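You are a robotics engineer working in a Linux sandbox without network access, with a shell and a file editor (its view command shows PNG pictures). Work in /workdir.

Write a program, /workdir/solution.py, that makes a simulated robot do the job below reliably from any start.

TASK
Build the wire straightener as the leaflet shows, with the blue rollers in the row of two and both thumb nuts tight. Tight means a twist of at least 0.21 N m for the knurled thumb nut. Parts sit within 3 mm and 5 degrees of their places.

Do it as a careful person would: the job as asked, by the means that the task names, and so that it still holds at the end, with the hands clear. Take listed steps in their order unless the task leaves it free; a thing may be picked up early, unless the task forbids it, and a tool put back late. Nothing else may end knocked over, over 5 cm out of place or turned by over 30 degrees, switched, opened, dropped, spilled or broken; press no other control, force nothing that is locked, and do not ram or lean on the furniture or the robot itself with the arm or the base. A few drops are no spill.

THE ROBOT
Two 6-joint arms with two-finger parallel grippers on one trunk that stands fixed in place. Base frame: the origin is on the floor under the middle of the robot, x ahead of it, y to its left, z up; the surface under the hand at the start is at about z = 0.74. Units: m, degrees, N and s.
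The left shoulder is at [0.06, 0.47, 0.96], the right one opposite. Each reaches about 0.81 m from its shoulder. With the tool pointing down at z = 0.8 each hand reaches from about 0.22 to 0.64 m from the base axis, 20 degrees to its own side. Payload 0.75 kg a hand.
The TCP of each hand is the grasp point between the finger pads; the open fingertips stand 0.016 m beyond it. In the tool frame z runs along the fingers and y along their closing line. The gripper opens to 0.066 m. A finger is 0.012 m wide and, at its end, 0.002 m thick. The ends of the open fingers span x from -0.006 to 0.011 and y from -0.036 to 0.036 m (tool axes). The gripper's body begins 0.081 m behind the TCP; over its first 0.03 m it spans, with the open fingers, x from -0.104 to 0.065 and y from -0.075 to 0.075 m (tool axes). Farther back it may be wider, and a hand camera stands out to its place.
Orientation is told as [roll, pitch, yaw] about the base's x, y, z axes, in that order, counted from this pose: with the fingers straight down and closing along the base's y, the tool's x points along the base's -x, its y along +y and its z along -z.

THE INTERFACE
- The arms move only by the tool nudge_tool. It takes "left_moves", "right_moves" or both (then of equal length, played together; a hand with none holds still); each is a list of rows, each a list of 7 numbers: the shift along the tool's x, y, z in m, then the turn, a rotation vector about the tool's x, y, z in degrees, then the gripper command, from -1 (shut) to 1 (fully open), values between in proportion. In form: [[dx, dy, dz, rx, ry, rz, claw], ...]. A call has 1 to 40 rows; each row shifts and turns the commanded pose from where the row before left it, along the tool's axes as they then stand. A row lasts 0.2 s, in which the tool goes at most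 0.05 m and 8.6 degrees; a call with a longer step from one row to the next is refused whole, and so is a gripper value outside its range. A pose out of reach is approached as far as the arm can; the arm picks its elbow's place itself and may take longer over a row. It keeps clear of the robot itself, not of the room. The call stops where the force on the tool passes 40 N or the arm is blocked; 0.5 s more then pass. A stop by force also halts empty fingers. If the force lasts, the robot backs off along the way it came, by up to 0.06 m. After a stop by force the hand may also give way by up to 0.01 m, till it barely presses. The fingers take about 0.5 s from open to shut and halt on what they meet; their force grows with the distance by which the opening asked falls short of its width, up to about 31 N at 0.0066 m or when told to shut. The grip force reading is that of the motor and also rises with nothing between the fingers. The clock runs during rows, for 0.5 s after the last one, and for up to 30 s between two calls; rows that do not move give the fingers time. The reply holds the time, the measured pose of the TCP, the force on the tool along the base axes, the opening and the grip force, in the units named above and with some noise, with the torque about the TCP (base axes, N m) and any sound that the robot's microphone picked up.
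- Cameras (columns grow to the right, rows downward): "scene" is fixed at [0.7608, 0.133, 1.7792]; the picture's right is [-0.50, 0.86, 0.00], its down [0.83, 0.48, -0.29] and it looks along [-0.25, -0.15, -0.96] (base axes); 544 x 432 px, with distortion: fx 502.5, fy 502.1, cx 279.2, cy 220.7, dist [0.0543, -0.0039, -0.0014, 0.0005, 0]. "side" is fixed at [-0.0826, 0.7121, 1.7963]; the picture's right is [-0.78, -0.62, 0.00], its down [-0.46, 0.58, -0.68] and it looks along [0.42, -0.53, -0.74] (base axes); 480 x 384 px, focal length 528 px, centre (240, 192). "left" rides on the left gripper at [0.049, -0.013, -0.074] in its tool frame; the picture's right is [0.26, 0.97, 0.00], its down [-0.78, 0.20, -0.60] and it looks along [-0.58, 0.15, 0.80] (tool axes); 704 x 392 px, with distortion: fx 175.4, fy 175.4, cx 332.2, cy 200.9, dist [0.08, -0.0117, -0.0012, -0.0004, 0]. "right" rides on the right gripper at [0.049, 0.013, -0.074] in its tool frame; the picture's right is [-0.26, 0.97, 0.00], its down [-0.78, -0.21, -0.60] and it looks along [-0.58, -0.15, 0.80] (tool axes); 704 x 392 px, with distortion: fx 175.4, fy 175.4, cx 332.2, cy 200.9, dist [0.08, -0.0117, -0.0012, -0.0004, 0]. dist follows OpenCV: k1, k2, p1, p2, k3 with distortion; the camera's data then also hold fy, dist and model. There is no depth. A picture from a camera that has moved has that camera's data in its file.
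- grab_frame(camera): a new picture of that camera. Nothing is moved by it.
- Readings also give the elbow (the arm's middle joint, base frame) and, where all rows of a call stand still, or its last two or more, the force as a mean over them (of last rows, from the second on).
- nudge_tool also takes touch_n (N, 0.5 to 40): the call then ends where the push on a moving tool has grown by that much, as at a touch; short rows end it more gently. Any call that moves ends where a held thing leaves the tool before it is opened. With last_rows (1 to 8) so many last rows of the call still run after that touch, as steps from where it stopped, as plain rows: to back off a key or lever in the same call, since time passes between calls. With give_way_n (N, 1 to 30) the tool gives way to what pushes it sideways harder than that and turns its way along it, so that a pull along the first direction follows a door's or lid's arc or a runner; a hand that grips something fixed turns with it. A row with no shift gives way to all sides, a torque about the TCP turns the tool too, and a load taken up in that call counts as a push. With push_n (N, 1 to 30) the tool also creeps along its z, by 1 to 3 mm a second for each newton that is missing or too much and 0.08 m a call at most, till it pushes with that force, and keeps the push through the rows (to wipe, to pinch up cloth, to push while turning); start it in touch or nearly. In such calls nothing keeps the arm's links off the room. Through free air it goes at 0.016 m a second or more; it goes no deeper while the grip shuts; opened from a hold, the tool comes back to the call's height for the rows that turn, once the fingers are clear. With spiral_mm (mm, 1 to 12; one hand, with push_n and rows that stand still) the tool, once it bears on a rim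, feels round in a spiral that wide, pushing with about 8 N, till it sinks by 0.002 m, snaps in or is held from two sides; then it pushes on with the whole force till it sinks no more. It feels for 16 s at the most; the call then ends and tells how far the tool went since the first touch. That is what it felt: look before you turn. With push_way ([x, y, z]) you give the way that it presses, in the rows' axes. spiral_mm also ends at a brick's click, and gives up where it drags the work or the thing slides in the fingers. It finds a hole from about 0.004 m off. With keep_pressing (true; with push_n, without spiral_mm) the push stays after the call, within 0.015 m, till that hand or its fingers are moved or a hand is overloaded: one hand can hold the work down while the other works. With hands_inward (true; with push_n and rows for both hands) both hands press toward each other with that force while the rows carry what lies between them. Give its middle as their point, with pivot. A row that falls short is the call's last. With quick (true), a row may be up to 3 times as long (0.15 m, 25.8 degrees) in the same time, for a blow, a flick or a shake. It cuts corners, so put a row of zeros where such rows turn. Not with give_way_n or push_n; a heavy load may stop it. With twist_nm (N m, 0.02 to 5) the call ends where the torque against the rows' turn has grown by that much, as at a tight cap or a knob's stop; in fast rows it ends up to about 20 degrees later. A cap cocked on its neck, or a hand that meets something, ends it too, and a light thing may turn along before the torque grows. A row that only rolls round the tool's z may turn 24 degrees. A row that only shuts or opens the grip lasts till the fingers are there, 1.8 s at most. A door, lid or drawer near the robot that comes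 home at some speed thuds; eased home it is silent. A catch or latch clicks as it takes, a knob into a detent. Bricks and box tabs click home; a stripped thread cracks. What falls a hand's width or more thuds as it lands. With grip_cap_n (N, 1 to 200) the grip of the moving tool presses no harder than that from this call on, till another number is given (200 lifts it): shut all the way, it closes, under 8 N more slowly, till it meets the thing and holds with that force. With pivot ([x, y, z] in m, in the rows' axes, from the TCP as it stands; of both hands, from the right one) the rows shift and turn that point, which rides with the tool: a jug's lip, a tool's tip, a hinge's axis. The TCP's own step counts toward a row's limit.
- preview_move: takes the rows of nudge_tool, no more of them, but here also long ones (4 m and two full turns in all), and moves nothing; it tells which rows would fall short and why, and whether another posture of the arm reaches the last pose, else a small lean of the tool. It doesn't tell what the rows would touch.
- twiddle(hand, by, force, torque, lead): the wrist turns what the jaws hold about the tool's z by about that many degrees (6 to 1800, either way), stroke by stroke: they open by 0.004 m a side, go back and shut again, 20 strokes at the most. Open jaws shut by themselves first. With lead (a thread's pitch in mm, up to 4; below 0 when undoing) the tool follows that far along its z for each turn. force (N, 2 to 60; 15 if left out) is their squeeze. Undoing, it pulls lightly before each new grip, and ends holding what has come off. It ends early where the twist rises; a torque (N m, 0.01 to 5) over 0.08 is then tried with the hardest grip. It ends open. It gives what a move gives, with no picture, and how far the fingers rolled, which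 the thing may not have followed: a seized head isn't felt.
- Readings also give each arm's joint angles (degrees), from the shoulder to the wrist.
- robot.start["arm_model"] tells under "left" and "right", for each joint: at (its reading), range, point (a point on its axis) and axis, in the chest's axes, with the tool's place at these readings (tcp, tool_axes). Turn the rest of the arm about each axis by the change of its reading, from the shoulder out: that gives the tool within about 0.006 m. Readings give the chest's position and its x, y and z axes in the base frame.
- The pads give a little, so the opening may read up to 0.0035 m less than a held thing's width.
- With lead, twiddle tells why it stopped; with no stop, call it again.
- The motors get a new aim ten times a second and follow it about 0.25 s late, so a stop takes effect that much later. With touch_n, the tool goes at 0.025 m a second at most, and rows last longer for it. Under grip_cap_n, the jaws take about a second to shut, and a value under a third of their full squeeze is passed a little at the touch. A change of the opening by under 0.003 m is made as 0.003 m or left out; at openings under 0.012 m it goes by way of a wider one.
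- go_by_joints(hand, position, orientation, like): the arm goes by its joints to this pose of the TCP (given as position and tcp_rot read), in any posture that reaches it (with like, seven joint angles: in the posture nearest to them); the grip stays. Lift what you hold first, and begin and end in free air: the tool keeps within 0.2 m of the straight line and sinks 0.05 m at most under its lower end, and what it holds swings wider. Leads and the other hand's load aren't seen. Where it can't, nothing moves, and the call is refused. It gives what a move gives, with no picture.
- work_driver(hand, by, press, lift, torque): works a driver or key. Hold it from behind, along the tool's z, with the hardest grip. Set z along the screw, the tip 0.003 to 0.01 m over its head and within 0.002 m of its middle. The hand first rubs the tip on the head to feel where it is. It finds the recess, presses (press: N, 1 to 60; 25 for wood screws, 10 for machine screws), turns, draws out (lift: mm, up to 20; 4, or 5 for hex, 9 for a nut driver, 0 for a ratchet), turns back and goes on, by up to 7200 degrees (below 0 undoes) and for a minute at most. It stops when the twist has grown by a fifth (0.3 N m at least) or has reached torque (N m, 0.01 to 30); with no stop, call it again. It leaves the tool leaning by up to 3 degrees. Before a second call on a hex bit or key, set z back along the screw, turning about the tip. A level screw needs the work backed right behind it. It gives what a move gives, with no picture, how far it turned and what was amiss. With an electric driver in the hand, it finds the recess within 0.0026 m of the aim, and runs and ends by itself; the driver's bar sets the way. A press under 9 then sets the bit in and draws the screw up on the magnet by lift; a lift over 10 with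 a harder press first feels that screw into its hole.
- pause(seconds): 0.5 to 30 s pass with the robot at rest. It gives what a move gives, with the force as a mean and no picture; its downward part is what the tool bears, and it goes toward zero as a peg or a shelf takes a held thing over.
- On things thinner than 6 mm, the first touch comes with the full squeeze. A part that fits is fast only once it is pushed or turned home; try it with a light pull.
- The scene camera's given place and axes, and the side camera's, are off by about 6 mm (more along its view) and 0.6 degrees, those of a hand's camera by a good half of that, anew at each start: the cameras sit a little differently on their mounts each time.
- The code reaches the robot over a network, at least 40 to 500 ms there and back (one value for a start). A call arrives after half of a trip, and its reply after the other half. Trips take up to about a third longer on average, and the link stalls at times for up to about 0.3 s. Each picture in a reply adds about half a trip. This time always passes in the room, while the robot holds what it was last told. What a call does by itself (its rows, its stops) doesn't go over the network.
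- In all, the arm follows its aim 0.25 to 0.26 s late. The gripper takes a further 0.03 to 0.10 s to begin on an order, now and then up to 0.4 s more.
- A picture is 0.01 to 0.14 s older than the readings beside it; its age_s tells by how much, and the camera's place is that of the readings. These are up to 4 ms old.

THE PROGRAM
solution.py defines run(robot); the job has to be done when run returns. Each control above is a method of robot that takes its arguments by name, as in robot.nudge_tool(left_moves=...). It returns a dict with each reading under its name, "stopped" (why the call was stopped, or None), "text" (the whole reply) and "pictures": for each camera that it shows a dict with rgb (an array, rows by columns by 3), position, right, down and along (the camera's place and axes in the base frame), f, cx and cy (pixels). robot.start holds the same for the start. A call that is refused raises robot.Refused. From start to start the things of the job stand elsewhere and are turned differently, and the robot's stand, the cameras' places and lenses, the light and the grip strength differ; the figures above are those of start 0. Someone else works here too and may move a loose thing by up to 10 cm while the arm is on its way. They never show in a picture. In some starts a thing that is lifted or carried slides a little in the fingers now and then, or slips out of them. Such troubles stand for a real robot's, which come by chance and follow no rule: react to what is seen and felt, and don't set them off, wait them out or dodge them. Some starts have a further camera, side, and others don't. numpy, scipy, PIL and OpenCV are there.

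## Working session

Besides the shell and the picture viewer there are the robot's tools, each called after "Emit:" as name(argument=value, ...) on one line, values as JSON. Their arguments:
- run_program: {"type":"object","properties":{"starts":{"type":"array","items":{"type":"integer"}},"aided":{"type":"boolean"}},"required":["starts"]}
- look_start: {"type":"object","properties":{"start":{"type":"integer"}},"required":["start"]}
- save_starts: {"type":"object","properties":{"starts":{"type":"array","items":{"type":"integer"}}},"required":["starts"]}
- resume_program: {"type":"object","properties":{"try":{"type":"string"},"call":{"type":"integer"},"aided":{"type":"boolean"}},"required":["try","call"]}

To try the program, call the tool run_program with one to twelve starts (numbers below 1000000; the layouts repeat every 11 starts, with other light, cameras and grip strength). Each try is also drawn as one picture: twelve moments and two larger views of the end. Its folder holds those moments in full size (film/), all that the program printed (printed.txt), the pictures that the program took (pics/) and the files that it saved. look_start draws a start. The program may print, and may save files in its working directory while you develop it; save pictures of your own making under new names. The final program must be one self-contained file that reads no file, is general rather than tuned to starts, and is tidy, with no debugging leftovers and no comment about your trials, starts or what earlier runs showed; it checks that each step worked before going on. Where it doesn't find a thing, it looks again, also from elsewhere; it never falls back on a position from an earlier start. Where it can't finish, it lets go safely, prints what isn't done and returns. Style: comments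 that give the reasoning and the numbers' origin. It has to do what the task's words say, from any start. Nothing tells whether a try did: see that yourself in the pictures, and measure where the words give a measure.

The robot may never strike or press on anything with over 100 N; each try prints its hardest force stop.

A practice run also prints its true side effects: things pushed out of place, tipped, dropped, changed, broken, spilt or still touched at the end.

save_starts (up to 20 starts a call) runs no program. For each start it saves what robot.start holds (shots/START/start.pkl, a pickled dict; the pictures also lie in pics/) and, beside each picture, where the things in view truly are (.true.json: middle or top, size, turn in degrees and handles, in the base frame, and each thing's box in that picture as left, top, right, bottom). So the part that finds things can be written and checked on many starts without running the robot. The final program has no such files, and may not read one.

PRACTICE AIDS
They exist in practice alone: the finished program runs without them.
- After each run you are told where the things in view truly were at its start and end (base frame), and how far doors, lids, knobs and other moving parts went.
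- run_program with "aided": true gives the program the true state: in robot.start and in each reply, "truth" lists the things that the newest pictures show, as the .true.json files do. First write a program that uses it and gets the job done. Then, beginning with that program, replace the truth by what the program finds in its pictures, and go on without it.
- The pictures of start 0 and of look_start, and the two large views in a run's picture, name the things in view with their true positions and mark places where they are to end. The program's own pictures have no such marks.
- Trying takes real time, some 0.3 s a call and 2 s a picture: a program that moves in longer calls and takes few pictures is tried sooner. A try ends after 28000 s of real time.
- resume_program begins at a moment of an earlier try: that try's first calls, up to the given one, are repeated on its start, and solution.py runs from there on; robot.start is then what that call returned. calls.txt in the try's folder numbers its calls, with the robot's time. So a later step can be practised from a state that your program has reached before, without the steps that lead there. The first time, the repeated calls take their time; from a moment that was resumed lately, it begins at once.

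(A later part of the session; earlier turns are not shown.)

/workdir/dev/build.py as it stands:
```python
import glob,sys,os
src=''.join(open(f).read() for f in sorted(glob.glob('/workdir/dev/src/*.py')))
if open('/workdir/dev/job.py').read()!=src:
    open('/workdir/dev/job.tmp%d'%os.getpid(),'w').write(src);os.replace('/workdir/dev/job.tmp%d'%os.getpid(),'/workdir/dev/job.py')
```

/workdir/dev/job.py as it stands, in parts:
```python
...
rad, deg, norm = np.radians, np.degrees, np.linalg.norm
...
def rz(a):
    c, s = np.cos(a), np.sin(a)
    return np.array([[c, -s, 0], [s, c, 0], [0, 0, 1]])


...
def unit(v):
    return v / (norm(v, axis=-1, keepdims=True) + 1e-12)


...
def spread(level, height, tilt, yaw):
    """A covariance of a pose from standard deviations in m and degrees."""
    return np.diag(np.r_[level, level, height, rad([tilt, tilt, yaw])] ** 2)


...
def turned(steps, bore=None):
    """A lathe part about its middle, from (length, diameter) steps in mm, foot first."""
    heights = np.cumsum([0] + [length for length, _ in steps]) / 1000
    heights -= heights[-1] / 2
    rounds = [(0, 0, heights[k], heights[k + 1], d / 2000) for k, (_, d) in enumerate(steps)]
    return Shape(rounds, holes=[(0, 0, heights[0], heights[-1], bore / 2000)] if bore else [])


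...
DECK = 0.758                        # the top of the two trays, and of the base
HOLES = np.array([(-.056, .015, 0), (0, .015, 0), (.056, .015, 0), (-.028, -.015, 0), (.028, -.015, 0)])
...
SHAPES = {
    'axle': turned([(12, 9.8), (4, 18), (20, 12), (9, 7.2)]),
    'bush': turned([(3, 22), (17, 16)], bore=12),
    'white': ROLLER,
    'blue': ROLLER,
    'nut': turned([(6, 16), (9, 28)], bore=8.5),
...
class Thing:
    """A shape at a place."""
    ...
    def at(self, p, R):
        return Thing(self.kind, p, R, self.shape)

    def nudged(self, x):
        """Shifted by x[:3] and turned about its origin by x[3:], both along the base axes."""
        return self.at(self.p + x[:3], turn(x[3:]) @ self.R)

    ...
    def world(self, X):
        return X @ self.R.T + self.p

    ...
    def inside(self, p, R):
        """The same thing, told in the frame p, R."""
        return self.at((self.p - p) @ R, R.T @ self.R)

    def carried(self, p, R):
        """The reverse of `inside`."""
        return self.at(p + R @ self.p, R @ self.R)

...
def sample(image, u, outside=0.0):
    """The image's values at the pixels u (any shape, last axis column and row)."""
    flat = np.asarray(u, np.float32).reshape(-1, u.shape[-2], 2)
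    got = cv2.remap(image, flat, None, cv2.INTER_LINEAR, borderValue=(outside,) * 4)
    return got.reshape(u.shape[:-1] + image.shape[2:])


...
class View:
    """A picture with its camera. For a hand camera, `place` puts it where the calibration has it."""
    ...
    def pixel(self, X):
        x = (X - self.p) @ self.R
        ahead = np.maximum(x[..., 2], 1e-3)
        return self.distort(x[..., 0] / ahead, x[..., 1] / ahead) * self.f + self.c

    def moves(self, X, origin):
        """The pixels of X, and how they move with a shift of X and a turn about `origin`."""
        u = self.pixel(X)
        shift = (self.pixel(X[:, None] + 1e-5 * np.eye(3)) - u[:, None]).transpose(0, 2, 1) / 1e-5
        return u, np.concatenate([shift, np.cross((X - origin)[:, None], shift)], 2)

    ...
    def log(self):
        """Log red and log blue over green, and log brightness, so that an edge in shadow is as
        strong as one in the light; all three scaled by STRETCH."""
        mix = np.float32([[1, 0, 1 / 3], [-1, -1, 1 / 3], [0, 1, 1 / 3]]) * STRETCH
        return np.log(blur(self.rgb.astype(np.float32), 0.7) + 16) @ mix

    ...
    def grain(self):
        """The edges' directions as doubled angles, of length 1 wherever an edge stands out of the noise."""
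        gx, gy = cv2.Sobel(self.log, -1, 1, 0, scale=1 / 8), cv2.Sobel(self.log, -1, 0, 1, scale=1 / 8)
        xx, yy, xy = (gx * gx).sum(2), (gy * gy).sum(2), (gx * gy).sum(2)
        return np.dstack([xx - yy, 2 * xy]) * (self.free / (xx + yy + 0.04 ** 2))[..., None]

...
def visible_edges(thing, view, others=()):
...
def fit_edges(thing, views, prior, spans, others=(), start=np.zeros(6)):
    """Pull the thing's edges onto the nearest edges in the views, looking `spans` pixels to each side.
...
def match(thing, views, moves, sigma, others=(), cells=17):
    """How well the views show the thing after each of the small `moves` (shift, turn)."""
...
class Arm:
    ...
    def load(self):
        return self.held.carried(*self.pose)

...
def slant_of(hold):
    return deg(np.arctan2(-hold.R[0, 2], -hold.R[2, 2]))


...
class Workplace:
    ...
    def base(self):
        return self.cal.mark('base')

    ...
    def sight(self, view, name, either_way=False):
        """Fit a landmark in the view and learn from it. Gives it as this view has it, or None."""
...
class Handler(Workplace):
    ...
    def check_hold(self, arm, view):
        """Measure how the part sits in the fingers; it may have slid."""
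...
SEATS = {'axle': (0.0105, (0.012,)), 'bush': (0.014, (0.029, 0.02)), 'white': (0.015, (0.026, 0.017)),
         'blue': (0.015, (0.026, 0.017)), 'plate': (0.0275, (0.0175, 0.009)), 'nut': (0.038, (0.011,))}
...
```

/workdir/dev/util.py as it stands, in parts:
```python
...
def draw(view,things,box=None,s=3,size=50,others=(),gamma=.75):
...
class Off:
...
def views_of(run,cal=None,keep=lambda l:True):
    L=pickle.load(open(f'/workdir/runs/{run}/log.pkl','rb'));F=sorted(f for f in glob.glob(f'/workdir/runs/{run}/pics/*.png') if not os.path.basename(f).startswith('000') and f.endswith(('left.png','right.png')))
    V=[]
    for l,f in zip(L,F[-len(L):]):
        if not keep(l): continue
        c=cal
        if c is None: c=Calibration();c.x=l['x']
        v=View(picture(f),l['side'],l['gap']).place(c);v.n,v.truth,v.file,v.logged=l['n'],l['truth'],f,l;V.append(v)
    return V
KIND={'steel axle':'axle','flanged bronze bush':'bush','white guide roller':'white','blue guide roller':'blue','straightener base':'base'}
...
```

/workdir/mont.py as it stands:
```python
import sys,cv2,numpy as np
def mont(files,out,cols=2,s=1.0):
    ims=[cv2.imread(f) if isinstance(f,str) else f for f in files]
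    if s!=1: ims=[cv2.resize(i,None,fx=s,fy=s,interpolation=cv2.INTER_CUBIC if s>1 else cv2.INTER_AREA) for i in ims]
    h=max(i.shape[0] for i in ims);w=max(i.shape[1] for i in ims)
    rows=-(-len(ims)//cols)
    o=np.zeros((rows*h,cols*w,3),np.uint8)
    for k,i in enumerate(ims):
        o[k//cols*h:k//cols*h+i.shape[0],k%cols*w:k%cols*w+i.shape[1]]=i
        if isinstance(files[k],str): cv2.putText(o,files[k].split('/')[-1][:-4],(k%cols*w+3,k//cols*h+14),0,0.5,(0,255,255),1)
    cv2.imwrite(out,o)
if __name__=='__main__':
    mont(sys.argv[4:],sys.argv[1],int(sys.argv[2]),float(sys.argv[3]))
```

```bash
cd /workdir/dev; cat > h1.py <<'EOF'
from util import *
import re
def hovers(run):
    L={l['n']:l for l in pickle.load(open(f'../runs/{run}/log.pkl','rb'))};out=[]
    for line in open(f'../runs/{run}/notes.txt'):
        m=re.match(r'(\d+) t\d+ hover \[(.*)\] (.*)',line)
        if not m: continue
        n=int(m[1]);est=np.array(m[2].split(),float);l=L[n];kind=l['held'][0]
        if kind in('plate','nut'): continue
        b=[t for t in l['truth'] if 'base' in t['name']][0]
        h=max([t for t in l['truth'] if KIND[t['name']]==kind],key=lambda t:t['centre'][2])
        d=np.array(h['centre'])-(np.r_[b['centre'][:2],DECK]+HOLES@rz(rad(b['yaw'])).T);d=d[norm(d[:,:2],axis=1).argmin()]
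        d[2]-=SEATS[kind][0]+SEATS[kind][1][0]+.012
        out.append((n,kind,slant_of(Thing(*l['held'])),est,d*1e3,float(m[3]),h['tilt']))
    return out
if __name__=='__main__':
  for run in sys.argv[1:]:
    for n,kind,sl,est,d,t,tt in hovers(run): print(n,kind,'%.0f'%sl,'err',est-d,'tilt',t,tt)
EOF
python3 h1.py 016_start29 016_start10
```

```text
209 axle 23 err [-0.4 -0.9  0.5] tilt 1.52 1
211 axle 23 err [ 0.3 -1.3 -0.6] tilt 1.05 3
228 axle 24 err [-0.3 -1.2 -0.4] tilt 1.4 1
244 axle 12 err [ 1.  -1.2 -0.3] tilt 1.27 1
265 axle -47 err [-0.8 -1.5  0.1] tilt 4.19 1
267 axle -50 err [-0.7 -1.5 -2.6] tilt 4.0 3
269 axle -45 err [-0.9 -1.2 -2.9] tilt 0.66 2
271 axle -45 err [-0.6 -1.1 -3. ] tilt 0.42 2
297 axle 63 err [-1.3 -3.8  0.2] tilt 2.31 2
370 axle 61 err [-1.3 -3.6  0.3] tilt 1.54 0
468 axle 0 err [ 0.8 -0.1 -0.7] tilt 0.76 1
485 bush 24 err [ 0.5 -1.8 -1.7] tilt 0.95 1
506 bush 24 err [ 0.9 -2.4  0.1] tilt 0.67 1
527 bush 12 err [ 0.4 -1.9 -1.2] tilt 0.64 0
603 bush 11 err [ 0.8 -1.6 -1.4] tilt 0.92 0
622 bush 12 err [ 0.6 -1.  -0.1] tilt 1.15 0
643 bush 36 err [-0.9 -2.5 -0.9] tilt 1.73 0
685 white 0 err [ 0.1 -0.9 -1.5] tilt 0.31 1
715 white 0 err [ 0.2 -0.1 -1.4] tilt 0.71 1
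738 white 0 err [-0.1  0.3 -1.3] tilt 1.08 2
740 white -0 err [-0.2  0.7 -1.4] tilt 0.67 1
773 blue 12 err [ 0.3  1.2 -2.9] tilt 1.24 1
802 blue 0 err [-0.5  1.1 -2.3] tilt 1.15 1
179 axle 24 err [ 1.2 -1.8 -1.4] tilt 1.49 2
235 axle 24 err [ 1.5 -2.1 -1.3] tilt 1.5 1
252 axle 12 err [ 0.5 -1.4  0.1] tilt 1.54 1
269 axle 24 err [-0.2  0.1 -0.1] tilt 1.44 1
309 axle -47 err [-0.  -0.5 -0.2] tilt 2.2 3
328 bush 24 err [ 1.1 -1.  -0. ] tilt 0.59 2
371 bush 24 err [ 1.1 -1.5 -1.2] tilt 2.83 1
443 bush 26 err [ 1.9 -3.2 -1.9] tilt 0.75 2
463 bush 12 err [ 1.  -0.7  0.5] tilt 0.94 1
482 bush 12 err [ 1.2 -0.9 -1. ] tilt 0.96 1
521 bush -0 err [ 1.2 -0.9 -0.5] tilt 0.95 1
542 white -0 err [ 1.3 -0.4 -1.4] tilt 0.13 1
544 white -1 err [ 0.7 -0.2 -1.6] tilt 0.18 1
546 white -1 err [ 0.9  0.7 -2.3] tilt 0.22 2
565 white 0 err [ 1.  -0.  -2.2] tilt 0.66 1
590 white 60 err [-0.7  1.3 -0.4] tilt 1.9 178
607 blue 12 err [-1.  -0.1 -2.7] tilt 0.35 1
632 blue -20 err [-0.1 -0.9 -1.3] tilt 0.73 0
```

```bash
cd /workdir/dev; cat > h2.py <<'EOF'
from util import *
def show(run,n,s=4):
    v=views_of(run,keep=lambda l:l['n']==n)[0];cps=sorted(int(os.path.basename(f)[2:-4]) for f in glob.glob(f'../runs/{run}/cp*.pkl'))
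    w=load(f'../runs/{run}/cp{max(c for c in cps if c<n)}.pkl');w.robot=Off();w.note=lambda *a:print(*map(devjob.fmt,a))
    w.cal.x=v.logged['x'];arm=w.arms[v.side];arm.held=Thing(*v.logged['held']);w.check_hold(arm,v)
    ld=arm.held.carried(*v.tool);ld=ld.inside(v.p,v.R);base=w.sight(v,'base') or w.base;ld=ld.carried(v.p,v.R)
    built=[p.carried(base.p,base.R) for p in w.fitted];u=v.pixel(ld.p).astype(int)
    box=(u[0]-140,u[1]-110,u[0]+140,u[1]+70)
    return draw(v,[ld,base]+built,box,s=s,others=[ld]),draw(v,[],box,s=s)
if __name__=='__main__':
    a,b=show(sys.argv[1],int(sys.argv[2]));cv2.imwrite('../v/a.png',np.vstack([a,b]))
EOF
python3 h2.py 016_start10 443
```

```text
hold 0.83 [-0.6  0.3  1.2] [-0.1  0.8  0. ]
sight base 111 118 1.51 [ 0.3 -0.4 -0.3]
```

View /workdir/v/a.png

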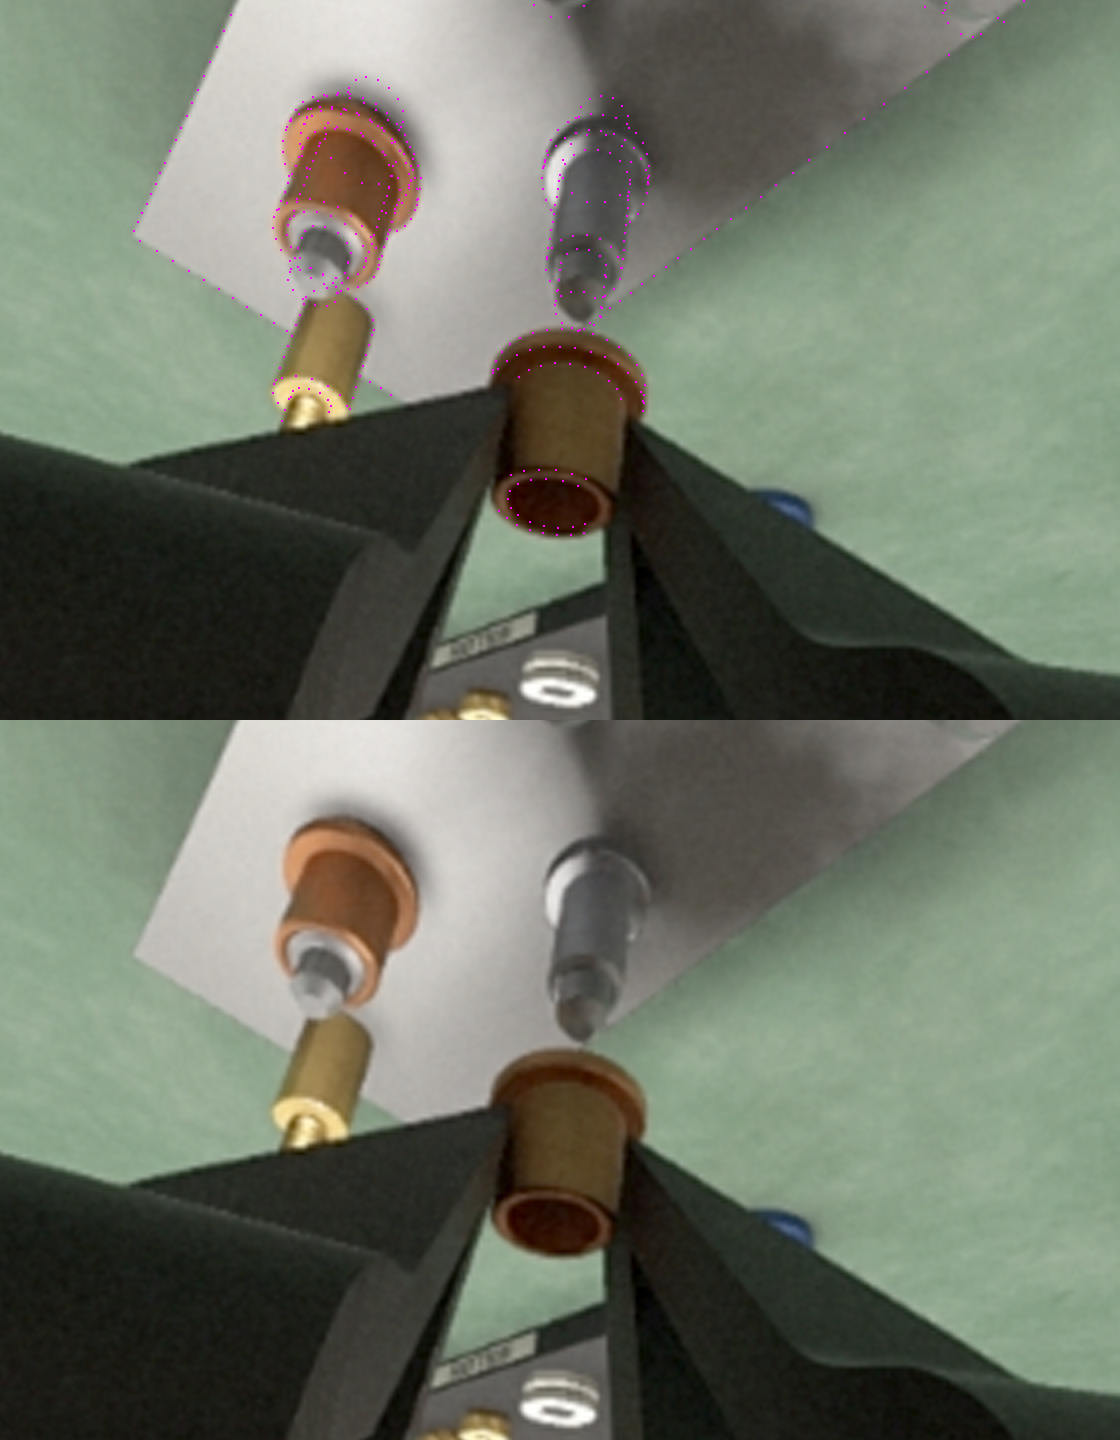

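```bash
cd /workdir/dev; cat > h3.py <<'EOF'
from util import *
import h1
def cases(run,kinds):
    H={h[0]:h for h in h1.hovers(run) if h[1] in kinds};cps=sorted(int(os.path.basename(f)[2:-4]) for f in glob.glob(f'../runs/{run}/cp*.pkl'));out=[]
    for v in views_of(run,keep=lambda l:l['n'] in H):
        n=v.n;w=load(f'../runs/{run}/cp{max(c for c in cps if c<n)}.pkl');w.robot=Off();w.note=lambda *a:0
        w.cal.x=v.logged['x'];arm=w.arms[v.side];arm.held=Thing(*v.logged['held']);base=w.sight(v,'base') or w.base
        ld=arm.held.carried(*v.tool);kind=ld.kind;d=H[n][4]/1e3;d[2]+=SEATS[kind][0]+SEATS[kind][1][0]+.012
        hole=min(base.world(HOLES),key=lambda p:norm((p-ld.p)[:2]));ld=ld.at(hole+d,ld.R);v.log_=v.log;v.grain_=v.grain
        out.append((v,ld,H[n][2]))
    return out
def sharp(t,v):
    X,T=visible_edges(t,v);u,J=v.moves(X,t.p);n=unit(np.einsum('nij,nj->ni',J[...,:3],T)[:,::-1]*[1,-1])
    return np.minimum(norm(sample(v.log,u+.5*n)-sample(v.log,u-.5*n),axis=1),.4).mean()
MAKE={'bush':(lambda a:turned([(a[0],a[1]),(20-a[0],a[2])],bore=a[3]),[3,22,16,12]),
 'axle':(lambda a:turned([(a[0],a[1]),(a[2],a[3]),(a[4],a[5]),(45-a[0]-a[2]-a[4],a[6])]),[12,9.8,4,18,20,12,7.2]),
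 'white':(lambda a:turned([(a[0],a[1]),(16-2*a[0],a[2]),(a[0],a[1])],bore=a[3]),[5.5,36,30,17])}
if __name__=='__main__':
  View.log=property(lru_cache(40)(View.log.fget.__wrapped__));View.grain=property(lru_cache(40)(View.grain.fget.__wrapped__))
  for kind in sys.argv[1:]:
    C=sum((cases(r,(kind,'blue') if kind=='white' else (kind,)) for r in('016_start29','016_start10')),[]);mk,a=MAKE[kind];a=np.array(a,float)
    def poses(sh):
        return [(v,t.nudged(fit_edges(t,[v],spread(.002,.0001,1.5,.1),[3,2,2])[0])) for v,t in((v,Thing(ld.kind,ld.p,ld.R,sh)) for v,ld,sl in C if abs(sl)<40)]
    for r in range(3):
        P=poses(mk(a))
        for k in range(len(a)):
            ds=np.arange(-1.2,1.3,.2);sc=[]
            for d in ds:
                sh=mk(a+d*np.eye(len(a))[k]);sc.append(np.mean([sharp(Thing(t.kind,t.p,t.R,sh),v) for v,t in P]))
            a[k]+=ds[np.argmax(np.convolve(np.pad(sc,1,'edge'),[1,2,1],'valid'))]
        print(kind,a,'%.4f'%max(sc))
    for sh in (SHAPES[kind],mk(a)):
        E=[]
        for v,ld,sl in C:
            t=Thing(ld.kind,ld.p,ld.R,sh);x=fit_edges(t,[v],spread(.003,.003,1.5,.1),[3,2,2])[0];ray=unit(t.p-v.p);E.append(x[:3]@ray*1e3)
        print('  along-ray error',np.array(E))
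    cv2.imwrite(f'../v/{kind}.png',np.hstack([draw(v,[t],s=5,size=36) for v,t in poses(mk(a))[::3][:4]]))
EOF
(python3 h3.py bush white > /tmp/a.txt 2>&1 & python3 h3.py axle > /tmp/b.txt 2>&1; wait); cat /tmp/a.txt /tmp/b.txt; python3 -c "
import cv2,numpy as np
I=[cv2.imread('/workdir/v/%s.png'%k) for k in('axle','bush','white')];W=min(i.shape[1] for i in I)
cv2.imwrite('/workdir/v/a.png',np.vstack([i[:,:W] for i in I]))"
```

```text
Traceback (most recent call last):
  File "/workdir/dev/h3.py", line 29, in <module>
    sh=mk(a+d*np.eye(len(a))[k]);sc.append(np.mean([sharp(Thing(t.kind,t.p,t.R,sh),v) for v,t in P]))
                                                    ~~~~~^^^^^^^^^^^^^^^^^^^^^^^^^^^^
  File "/workdir/dev/h3.py", line 14, in sharp
    return np.minimum(norm(sample(v.log,u+.5*n)-sample(v.log,u-.5*n),axis=1),.4).mean()
                           ~~~~~~^^^^^^^^^^^^^^
  File "/workdir/dev/job.py", line 443, in sample
    flat = np.asarray(u, np.float32).reshape(-1, u.shape[-2], 2)
ValueError: cannot reshape array of size 0 into shape (0,2)
Traceback (most recent call last):
  File "/workdir/dev/h3.py", line 29, in <module>
    sh=mk(a+d*np.eye(len(a))[k]);sc.append(np.mean([sharp(Thing(t.kind,t.p,t.R,sh),v) for v,t in P]))
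                                                    ~~~~~^^^^^^^^^^^^^^^^^^^^^^^^^^^^
  File "/workdir/dev/h3.py", line 14, in sharp
    return np.minimum(norm(sample(v.log,u+.5*n)-sample(v.log,u-.5*n),axis=1),.4).mean()
                           ~~~~~~^^^^^^^^^^^^^^
  File "/workdir/dev/job.py", line 443, in sample
    flat = np.asarray(u, np.float32).reshape(-1, u.shape[-2], 2)
ValueError: cannot reshape array of size 0 into shape (0,2)[ WARN:0@0.007] global loadsave.cpp:275 findDecoder imread_('/workdir/v/axle.png'): can't open/read file: check file path/integrity
[ WARN:0@0.007] global loadsave.cpp:275 findDecoder imread_('/workdir/v/bush.png'): can't open/read file: check file path/integrity
[ WARN:0@0.007] global loadsave.cpp:275 findDecoder imread_('/workdir/v/white.png'): can't open/read file: check file path/integrity
Traceback (most recent call last):
  File "<string>", line 3, in <module>
    I=[cv2.imread('/workdir/v/%s.png'%k) for k in('axle','bush','white')];W=min(i.shape[1] for i in I)
                                                                            ~~~^^^^^^^^^^^^^^^^^^^^^^^
  File "<string>", line 3, in <genexpr>
    I=[cv2.imread('/workdir/v/%s.png'%k) for k in('axle','bush','white')];W=min(i.shape[1] for i in I)
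                                                                                ^^^^^^^
AttributeError: 'NoneType' object has no attribute 'shape'
```

View /workdir/v/a.png

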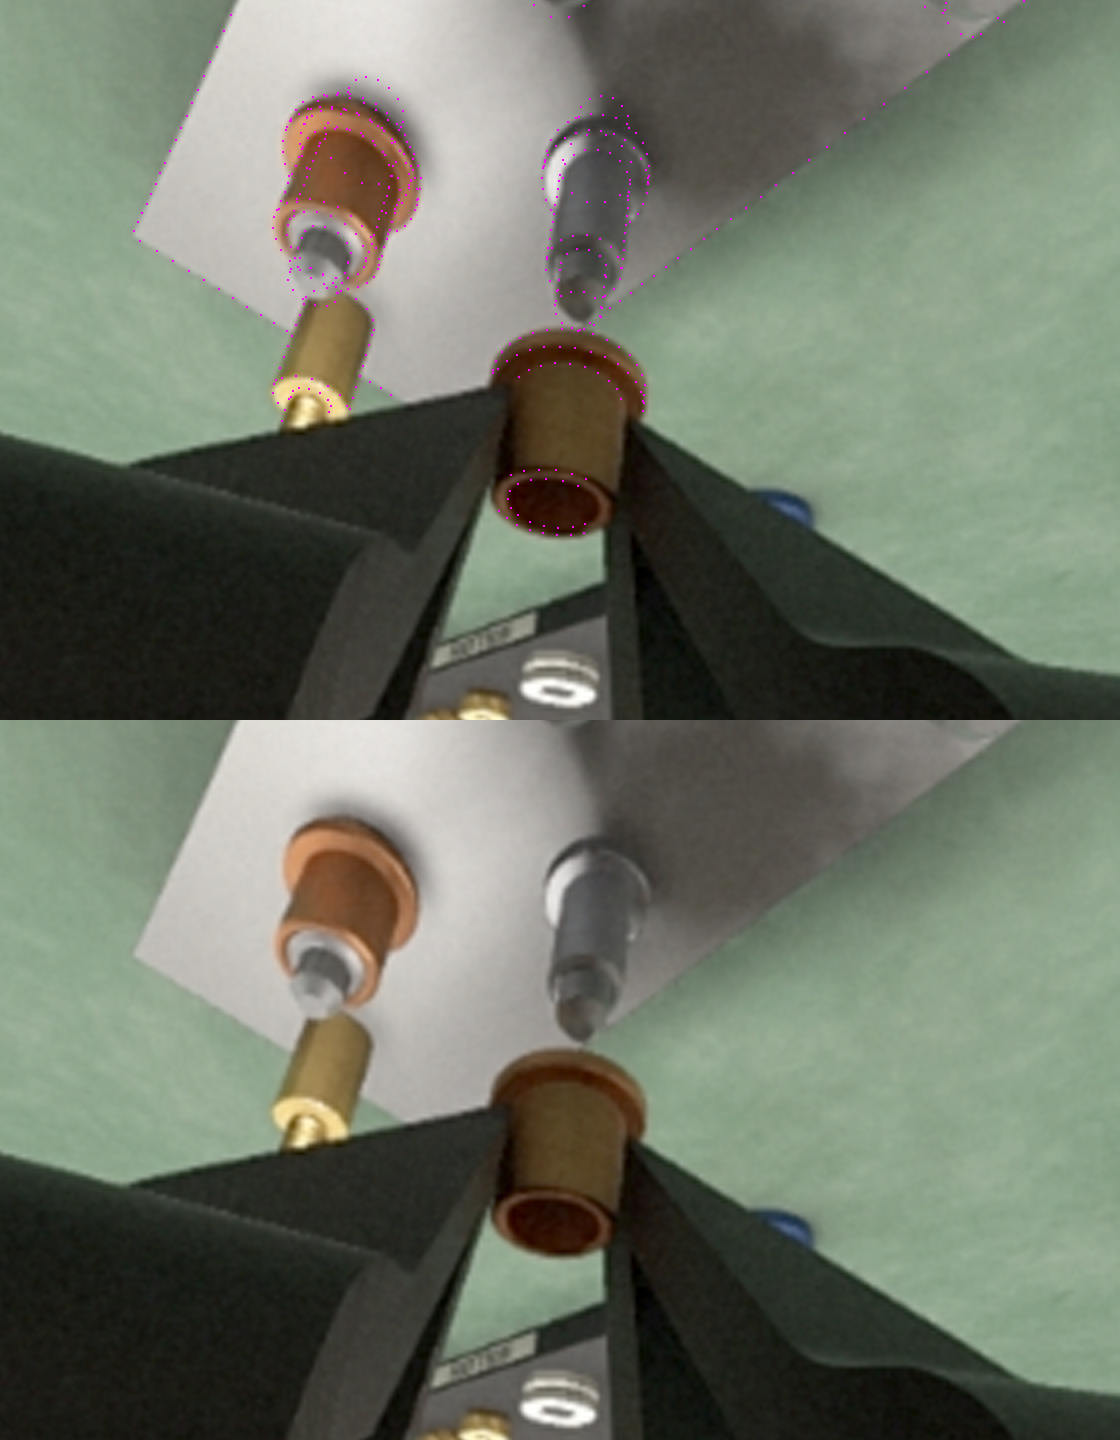

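```bash
cd /workdir/dev; ls ../runs/016_start29/pics | grep png | tr '\n' ' ' | cut -c1-200; echo; ls ../runs/016_start29/pics | grep png | tr '\n' ' ' | tail -c 300;  python3 - <<'EOF'
import pickle
for r in('29','10'):
  L=pickle.load(open(f'../runs/016_start{r}/log.pkl','rb'));print(len(L),L[-1]['n'])
EOF
ls ../runs/016_start29/pics | grep -E '(left|right).png' | wc -l;ls ../runs/016_start10/pics | grep -E '(left|right).png' | wc -l; cat ../runs/016_start29/pics/100_left.json | head -c 600
```

```text
000_left.png 000_right.png 000_scene.png 000_side.png 004_scene.png 006_right.png 009_right.png 012_right.png 014_right.png 017_right.png 019_right.png 022_right.png 024_right.png 026_right.png 029_ri

_left.png 943_left.png 945_left.png 947_left.png 949_left.png 952_right.png 954_right.png 956_right.png 963_right.png 965_right.png 967_right.png 969_right.png 971_right.png 973_right.png 975_right.png 977_scene.png 979_right.png 981_right.png 983_right.png 989_right.png 991_right.png 998_scene.png 226 1086
142 704
228
144cat: ../runs/016_start29/pics/100_left.json: No such file or directory
```

```bash
cd /workdir/dev; sed -i "s|and f.endswith(('left.png','right.png')))|and f.endswith(('left.png','right.png')));F.sort(key=lambda f:int(os.path.basename(f).split('_')[0]))|" util.py
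(python3 h3.py bush white > /tmp/a.txt 2>&1 & python3 h3.py axle > /tmp/b.txt 2>&1; wait); cat /tmp/a.txt /tmp/b.txt; python3 -c "
import cv2,numpy as np
I=[cv2.imread('/workdir/v/%s.png'%k) for k in('axle','bush','white')];W=min(i.shape[1] for i in I)
cv2.imwrite('/workdir/v/b.png',np.vstack([i[:,:W] for i in I]))"
```

```text
bush [ 2.8 21.6 15.8 12.2] 0.3229
bush [ 2.8 21.4 15.8 12.4] 0.3276
bush [ 2.8 21.2 15.8 12.4] 0.3295
  along-ray error [3.1 2.3 2.9 3.1 1.1 3.4 4.3 3.3 4.5 4.1 2.8 3.1]
  along-ray error [ 1.4  1.   2.1  1.6 -0.2  2.4  2.9  1.7  3.   3.1  2.2  3. ]
white [ 5.5 35.8 28.8 16. ] 0.2094
white [ 5.5 35.6 27.6 16. ] 0.2226
white [ 5.5 35.6 26.4 15.8] 0.2272
  along-ray error [1.3 1.6 1.  1.2 2.9 2.4 1.2 1.4 1.9 2.2 5.4 2.7 1.1]
  along-ray error [ 0.5  0.6  0.2  0.2  1.8  1.4  0.2  0.3  0.7  0.9  3.7  1.9 -0.1]
axle [12.2 10.   3.8 18.  19.8 12.   6.6] 0.2063
axle [12.2 10.2  3.8 17.8 19.8 12.   6.4] 0.2101
axle [12.2 10.2  3.8 17.6 19.8 12.2  6. ] 0.2126
  along-ray error [ 2.8  1.7  2.7  3.5  1.4 -0.4  1.7  1.8  3.7  3.4  3.4  3.8  4.9  2.3  1.9 -1.6]
  along-ray error [ 1.4  0.7  1.4  1.4 -2.9  2.5 -0.4 -0.5  3.   2.3  1.7  0.8  1.7  0.4  1.2 -1.6]
```

View /workdir/v/b.png

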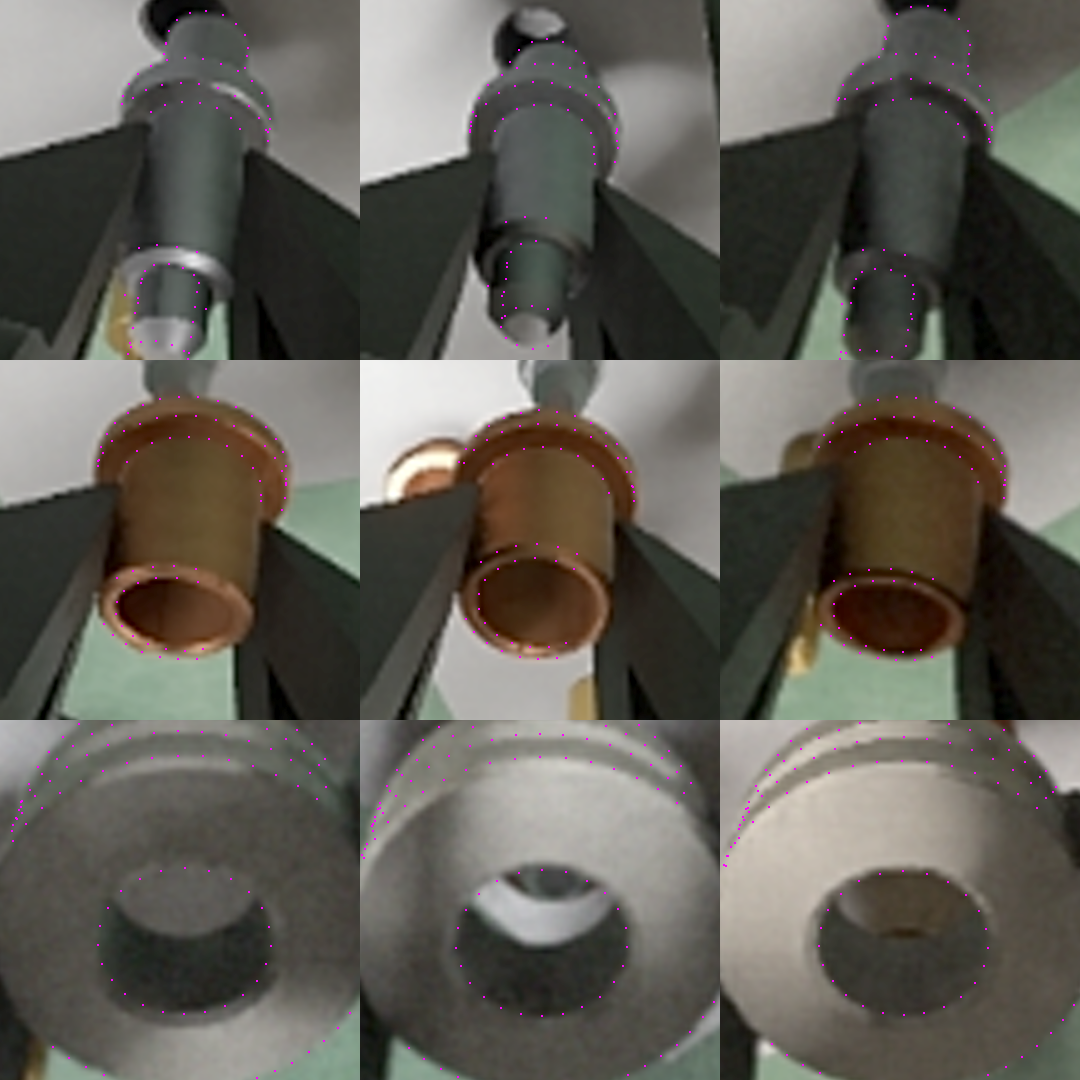

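```bash
cd /workdir/dev; cat > h4.py <<'EOF'
from h3 import *
View.log=property(lru_cache(40)(View.log.fget.__wrapped__));View.grain=property(lru_cache(40)(View.grain.fget.__wrapped__))
T={'bush':[turned([(2.6,21.4),(16.8,15.8)],12.4),turned([(2.6,21.3),(16.6,15.7)],12.4)],'white':[turned([(5.3,35.6),(5,28),(5.3,35.6)],16),turned([(5.2,35.5),(5,28),(5.2,35.5)],16)],
 'axle':[turned([(11.8,10),(3.8,17.7),(19.8,12),(8.6,6.6)]),turned([(11.8,9.8),(3.8,17.6),(19.8,11.8),(8.6,6.8)])]}
for kind in sys.argv[1:]:
    C=sum((cases(r,(kind,'blue') if kind=='white' else (kind,)) for r in('016_start29','016_start10')),[])
    for sh in T[kind]:
        E=[]
        for v,ld,sl in C:
            t=Thing(ld.kind,ld.p,ld.R,sh);x=fit_edges(t,[v],spread(.003,.003,1.5,.1),[3,2,2])[0];ray=unit(t.p-v.p);E.append(x[:3]@ray*1e3)
        print(kind,np.array(E),'%.1f'%np.median(E))
EOF
(python3 h4.py bush white > /tmp/a.txt 2>&1 & python3 h4.py axle > /tmp/b.txt 2>&1; wait); cat /tmp/a.txt /tmp/b.txt; grep -E '^(82[0-4]|84[89]) ' ../runs/016_start29/notes.txt | cut -c1-150;  grep -E '^(650|673|693|686|704) ' ../runs/016_start10/notes.txt | cut -c1-150
cat > h5.py <<'EOF'
from util import *
ims=[]
for run,n in (('016_start29',821),('016_start10',650),('016_start10',673),('016_start10',686)):
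    v=views_of(run,keep=lambda l:l['n']==n)[0];ims.append(draw(v,[v.greys[0]],(130,0,530,260),s=1.6))
cv2.imwrite('../v/a.png',np.vstack([np.hstack(ims[:2]),np.hstack(ims[2:])]))
EOF
python3 h5.py
```

```text
bush [ 1.1  0.5  1.4  1.1 -0.2  1.3  1.9  1.3  2.1  2.4  1.5  2.5] 1.4
bush [ 0.7 -0.5  0.6  0.5 -0.6  1.1  1.2  0.6  1.3  1.7  1.   1.9] 0.8
white [ 0.2  0.3 -0.   0.   1.4  1.1 -0.1  0.1  0.3  0.7  3.   1.5 -0.2] 0.3
white [-0.2 -0.1 -0.4 -0.3  1.1  0.9 -0.5 -0.3  0.   0.3  2.3  1.  -0.6] -0.1
axle [ 1.7  0.4  0.6  1.1 -0.   3.6  1.   0.9  2.6  1.9  1.8  1.5  2.1  0.4  1.6 -2.3] 1.3
axle [ 1.8  0.   0.7  1.2 -0.3  4.1  1.5  1.4  2.2  1.7  2.   1.6  2.5  0.6  1.5 -2.9] 1.5
821 t1258 hold 0.81 [-0.1 -0.2  2.2] [-0.3  0.3  0.2]
821 t1258 sight base 8.00 8 2.73 [ 0.4  0.7 -0.1]
824 t1267 hold 0.85 [ 0.1 -0.1 -0.4] [-1.1 -0.3 -0.1]
849 t1314 hold 0.80 [-0.4 -0.3  0.5] [-1.5  0.5  0. ]
849 t1314 sight base 0.00 0 0.00 [0. 0. 0.]
650 t1053 hold 0.85 [-1.  -0.2  2. ] [-2.3  0.4  0.1]
650 t1053 sight base 38 42 0.08 [0.  0.1 0.1]
650 t1053 hover [ 2.  -1.9 -7.8] 2.19
673 t1089 hold 0.77 [-0.4 -0.5  1.1] [-0.2  0.2  0. ]
673 t1089 sight base 31 32 0.01 [0. 0. 0.]
673 t1089 hover [  1.1  -4.1 -10.2] 1.43
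686 t1268 sight base 96 131 32 [-2.5 -0.1  0.4]
686 t1268 seated nut [-0.8 -0.5  1.1] 0.57 0.87 0.83 [2.5 2.5 2.4 2.2 1.9 1.5 1.1]
686 t1268 plan nut [ 471.7 -368.5  765.5] 0.29 True 1.74 right -0.00 True
693 t1282 hold 0.74 [-0.3 -0.2  1.2] [-0.1  0.3 -0. ]
693 t1282 sight base 44 53 8.29 [-0.7 -1.3 -0.1]
693 t1282 hover [ 1.9 -2.7 -2.8] 0.91
704 t1467 sight base 59 77 4.98 [-1.2 -0.   0.1]
704 t1467 seated nut [ 0.5 -1.2  2.7] 0.86 0.81 0.71 [1.8 2.  2.1 2.  1.9 1.8 1.6]
```

View /workdir/v/a.png

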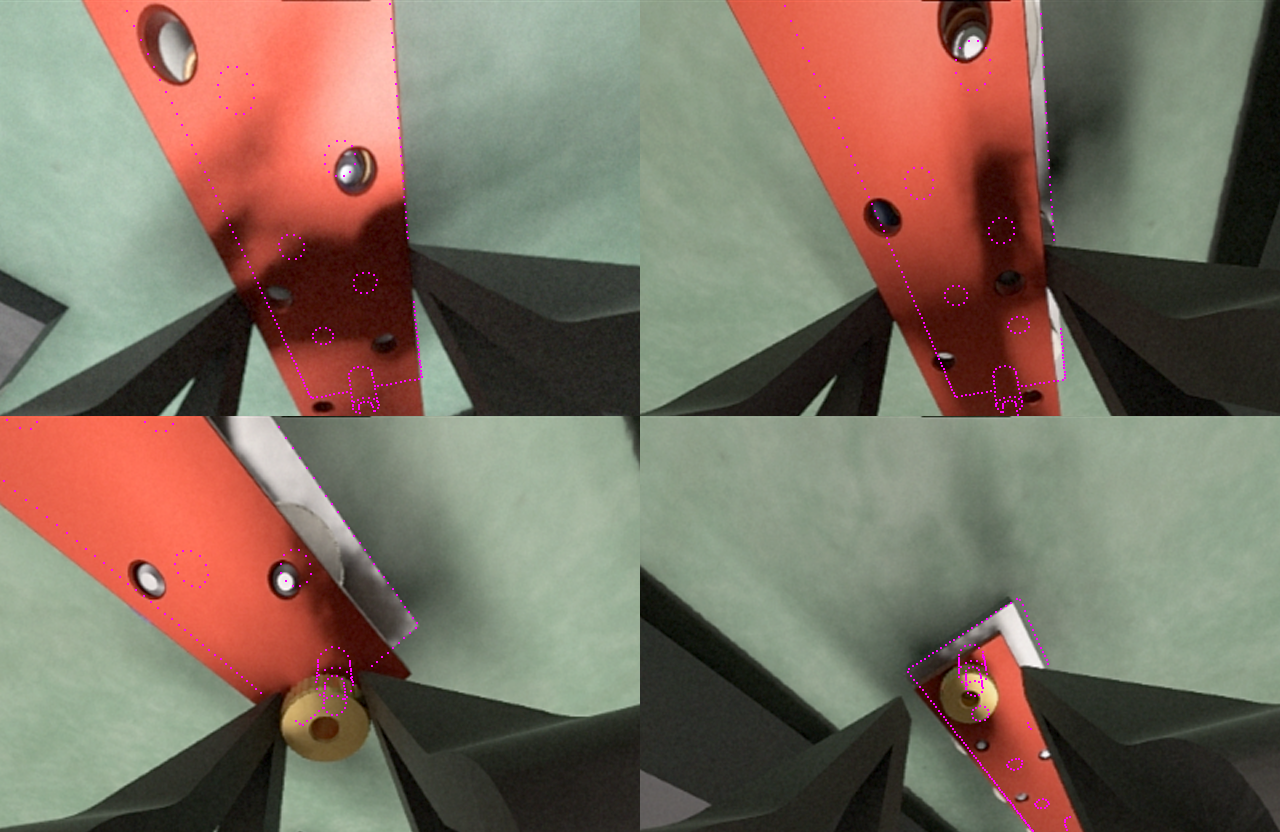

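```bash
cd /workdir/dev; grep -E 'towing|!!' ../runs/016_start29/notes.txt | cut -c1-260 | head -42; sed -n '88,91p;904,905p' ../runs/016_start29/calls.txt | cut -c1-250; grep -E '^(9[0-2][0-9]|101[0-9]|10[2-9][0-9]) ' ../runs/016_start29/notes.txt | grep -v sight | cut -c1-120 | tail -22
```

```text
81 t138 towing [ 8.9  5.3 -3.4] [ 0.4 -0.5  0.5  0.3  0.3 -0.2] 14.90
82 t139 towing [ 9.3  9.5 -3.6] [ 1.1 -0.6  0.4  0.6  0.7 -0.1] 14.90
83 t140 towing [ 8.3 11.9 -3.5] [ 1.8 -0.6 -0.   0.6  1.   0.1] 14.70
84 t142 towing [ 6.8  9.8 -3.4] [ 2.4 -0.8 -0.   1.4  0.7 -0.4] 14.50
85 t143 towing [ 7.1  8.5 -3.1] [ 3.  -0.9 -0.   1.3  0.6 -0.2] 14.70
86 t144 towing [ 1.1  3.1 -2.7] [ 3.2 -1.  -0.2  1.   0.7  0.4] 14.90
87 t146 towing [-5.6 -4.7 -2.5] [ 2.8 -1.3  0.   1.1  0.5  0.3] 14.50
88 t147 towing [-5.1 -5.1 -0.6] [ 2.3 -1.3  0.   1.4  0.8 -0. ] 14.50
   !! 89 stopped in row 4 (left hand): the held thing left the tool; the commanded pose is now the measured one stopped in row 4 (left hand): the held thing left the tool; the commanded pose is now the measured one
120 t206 towing [8.7 0.5 1.9] [ 0.4 -0.   0.2  0.2  0.5 -0. ] 14.90
121 t207 towing [12.8  4.6  2.2] [ 1.1 -0.   0.3  0.3  1.   0.2] 14.90
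122 t208 towing [15.1  7.7  2.6] [2.  0.1 0.4 0.5 1.3 0.3] 14.90
123 t210 towing [14.9  8.3  2.7] [3.  0.2 0.5 0.7 1.2 0.4] 14.90
124 t211 towing [3.9 2.4 2.7] [3.3 0.4 0.5 0.9 1.  0.4] 14.50
125 t212 towing [7.9 2.1 2.2] [3.7 0.4 0.7 1.1 1.1 0.3] 14.50
126 t214 towing [6.8 2.6 2.3] [4.1 0.5 0.8 1.4 1.2 0. ] 14.50
127 t215 towing [6.5 2.4 2.1] [ 4.4  0.7  0.7  1.6  1.4 -0.3] 14.50
128 t217 towing [7.3 2.1 1.3] [ 4.9  0.7  0.8  1.5  1.5 -0. ] 14.50
   !! 129 stopped in row 4 (left hand): the held thing left the tool; the commanded pose is now the measured one stopped in row 4 (left hand): the held thing left the tool; the commanded pose is now the measured one
160 t276 towing [ 3.3 -1.9  1.3] [0.1 0.  0.1 0.  0.4 0.1] 14.90
161 t277 towing [ 6.2 -2.5  1.2] [ 0.3 -0.1  0.5  0.1  0.8  0.2] 14.90
162 t279 towing [7.6 1.3 1.2] [0.7 0.  0.4 0.3 1.2 0.4] 14.90
163 t280 towing [9.1 2.5 1.3] [1.3 0.  0.6 0.5 1.4 0.4] 14.90
164 t281 towing [9.4 4.2 1.5] [ 1.9 -0.   0.8  0.7  1.2  0.3] 14.90
165 t283 towing [10.3  4.4  1.4] [2.5 0.  1.  0.9 1.1 0.2] 14.90
166 t284 towing [9.3 4.7 1.4] [3.1 0.  1.1 1.2 1.  0.2] 14.90
167 t286 towing [7.2 4.7 1.5] [3.5 0.2 0.9 1.5 1.  0. ] 14.90
168 t287 towing [7.8 3.5 1.5] [4.  0.4 0.9 1.8 1.1 0. ] 14.90
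169 t288 towing [6.  2.1 1.5] [4.3 0.4 0.9 2.  1.1 0. ] 14.90
170 t290 towing [2.9 1.2 1.5] [4.6 0.5 1.  2.  0.9 0. ] 14.90
171 t291 towing [ 2.2 -0.1  1.3] [4.7 0.6 1.  2.  1.1 0.2] 14.90
172 t292 towing [ 3.4 -1.4  0.9] [4.9 0.5 1.3 1.9 1.2 0.3] 14.90
173 t294 towing [-3.  -0.3  0.8] [4.6 0.7 1.1 2.1 1.2 0.1] 14.90
174 t295 towing [ 0.5 -2.1  0.8] [4.5 0.6 1.3 2.3 1.2 0.1] 14.90
175 t296 towing [ 0.4 -2.2  0.5] [ 4.3  0.6  1.3  2.3  1.4 -0. ] 14.90
176 t298 towing [-0.1 -1.8  0.4] [ 4.2  0.6  1.4  2.3  1.5 -0. ] 14.90
   !! 904 stopped in row 6 (right hand): the held thing left the tool; the commanded pose is now the measured one stopped in row 6 (right hand): the held thing left the tool; the commanded pose is now the measured one
   !! 1011 stopped in row 9 (right hand): the held thing left the tool; the commanded pose is now the measured one stopped in row 9 (right hand): the held thing left the tool; the commanded pose is now the measured one
   !! 1040 stopped in row 10 (right hand): the held thing left the tool; the commanded pose is now the measured one stopped in row 10 (right hand): the held thing left the tool; the commanded pose is now the measured one
88 147.0 s nudge_tool
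89 148.6 s nudge_tool
90 149.7 s nudge_tool
91 151.2 s nudge_tool
904 1416.0 s nudge_tool
905 1419.3 s nudge_tool
925 t1442 plate [ 342.5 -178.6  764.2] 0.35 1.15
925 t1442 plate [ 350.4 -196.1  745. ] 0.53 1.89
925 t1442 plan plate [ 350.4 -196.1  745. ] 0.53 True 1.91 right -0.00 True
927 t1446 again plate [ 350.8 -196.7  745. ] [ 0.4 -0.6  0. ] 0.56 0.93 0.97
1010 t1603 gripped 52 [ 0.1  0.3 -0. ]
1011 t1606 MISS the plate left the fingers [ 372.5 -157.3  821.9]
1031 t1626 plate [ 355.1 -205.7  767.1] 0.23 1.09
1031 t1626 plate [ 359.6 -210.2  744.7] 0.56 1.92
1031 t1626 plan plate [ 359.6 -210.2  744.7] 0.56 True 1.94 right -0.00 True
1033 t1631 again plate [ 359.6 -210.4  745.1] [ 0.  -0.2  0.4] 0.77 0.93 0.97
1037 t1637 gripped 52 [-1.2 -0.2 -0.5]
1039 t1641 hold 0.80 [ 0.1 -0.2  0.9] [-1.3  0.3  0. ]
1040 t1643 MISS the plate left the fingers [ 345.9 -244.8  820.7]
1060 t1663 plate [ 355.2 -205.6  770. ] 0.44 1.07
1060 t1663 plate [ 359.9 -210.2  745.2] 1.47 1.87
1060 t1663 plan plate [ 359.9 -210.2  745.2] 1.47 True 2.16 right -0.00 True
1062 t1667 again plate [ 360.2 -210.9  745.2] [ 0.3 -0.7 -0. ] 1.41 0.94 0.98
1066 t1673 gripped 52 [0.1 0.6 0.9]
1068 t1677 hold 0.78 [ 0.3 -0.3  1. ] [-0.2  0.6  0.5]
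1070 t1681 hold 0.88 [-0.   0.1 -0.5] [-1.  -0.3 -0.2]
1071 t1683 aside plate [ 339.1 -258.8  743. ] 1.37 0.15
1076 t1691 base 0.71 [349. -12. 758.] 152
```

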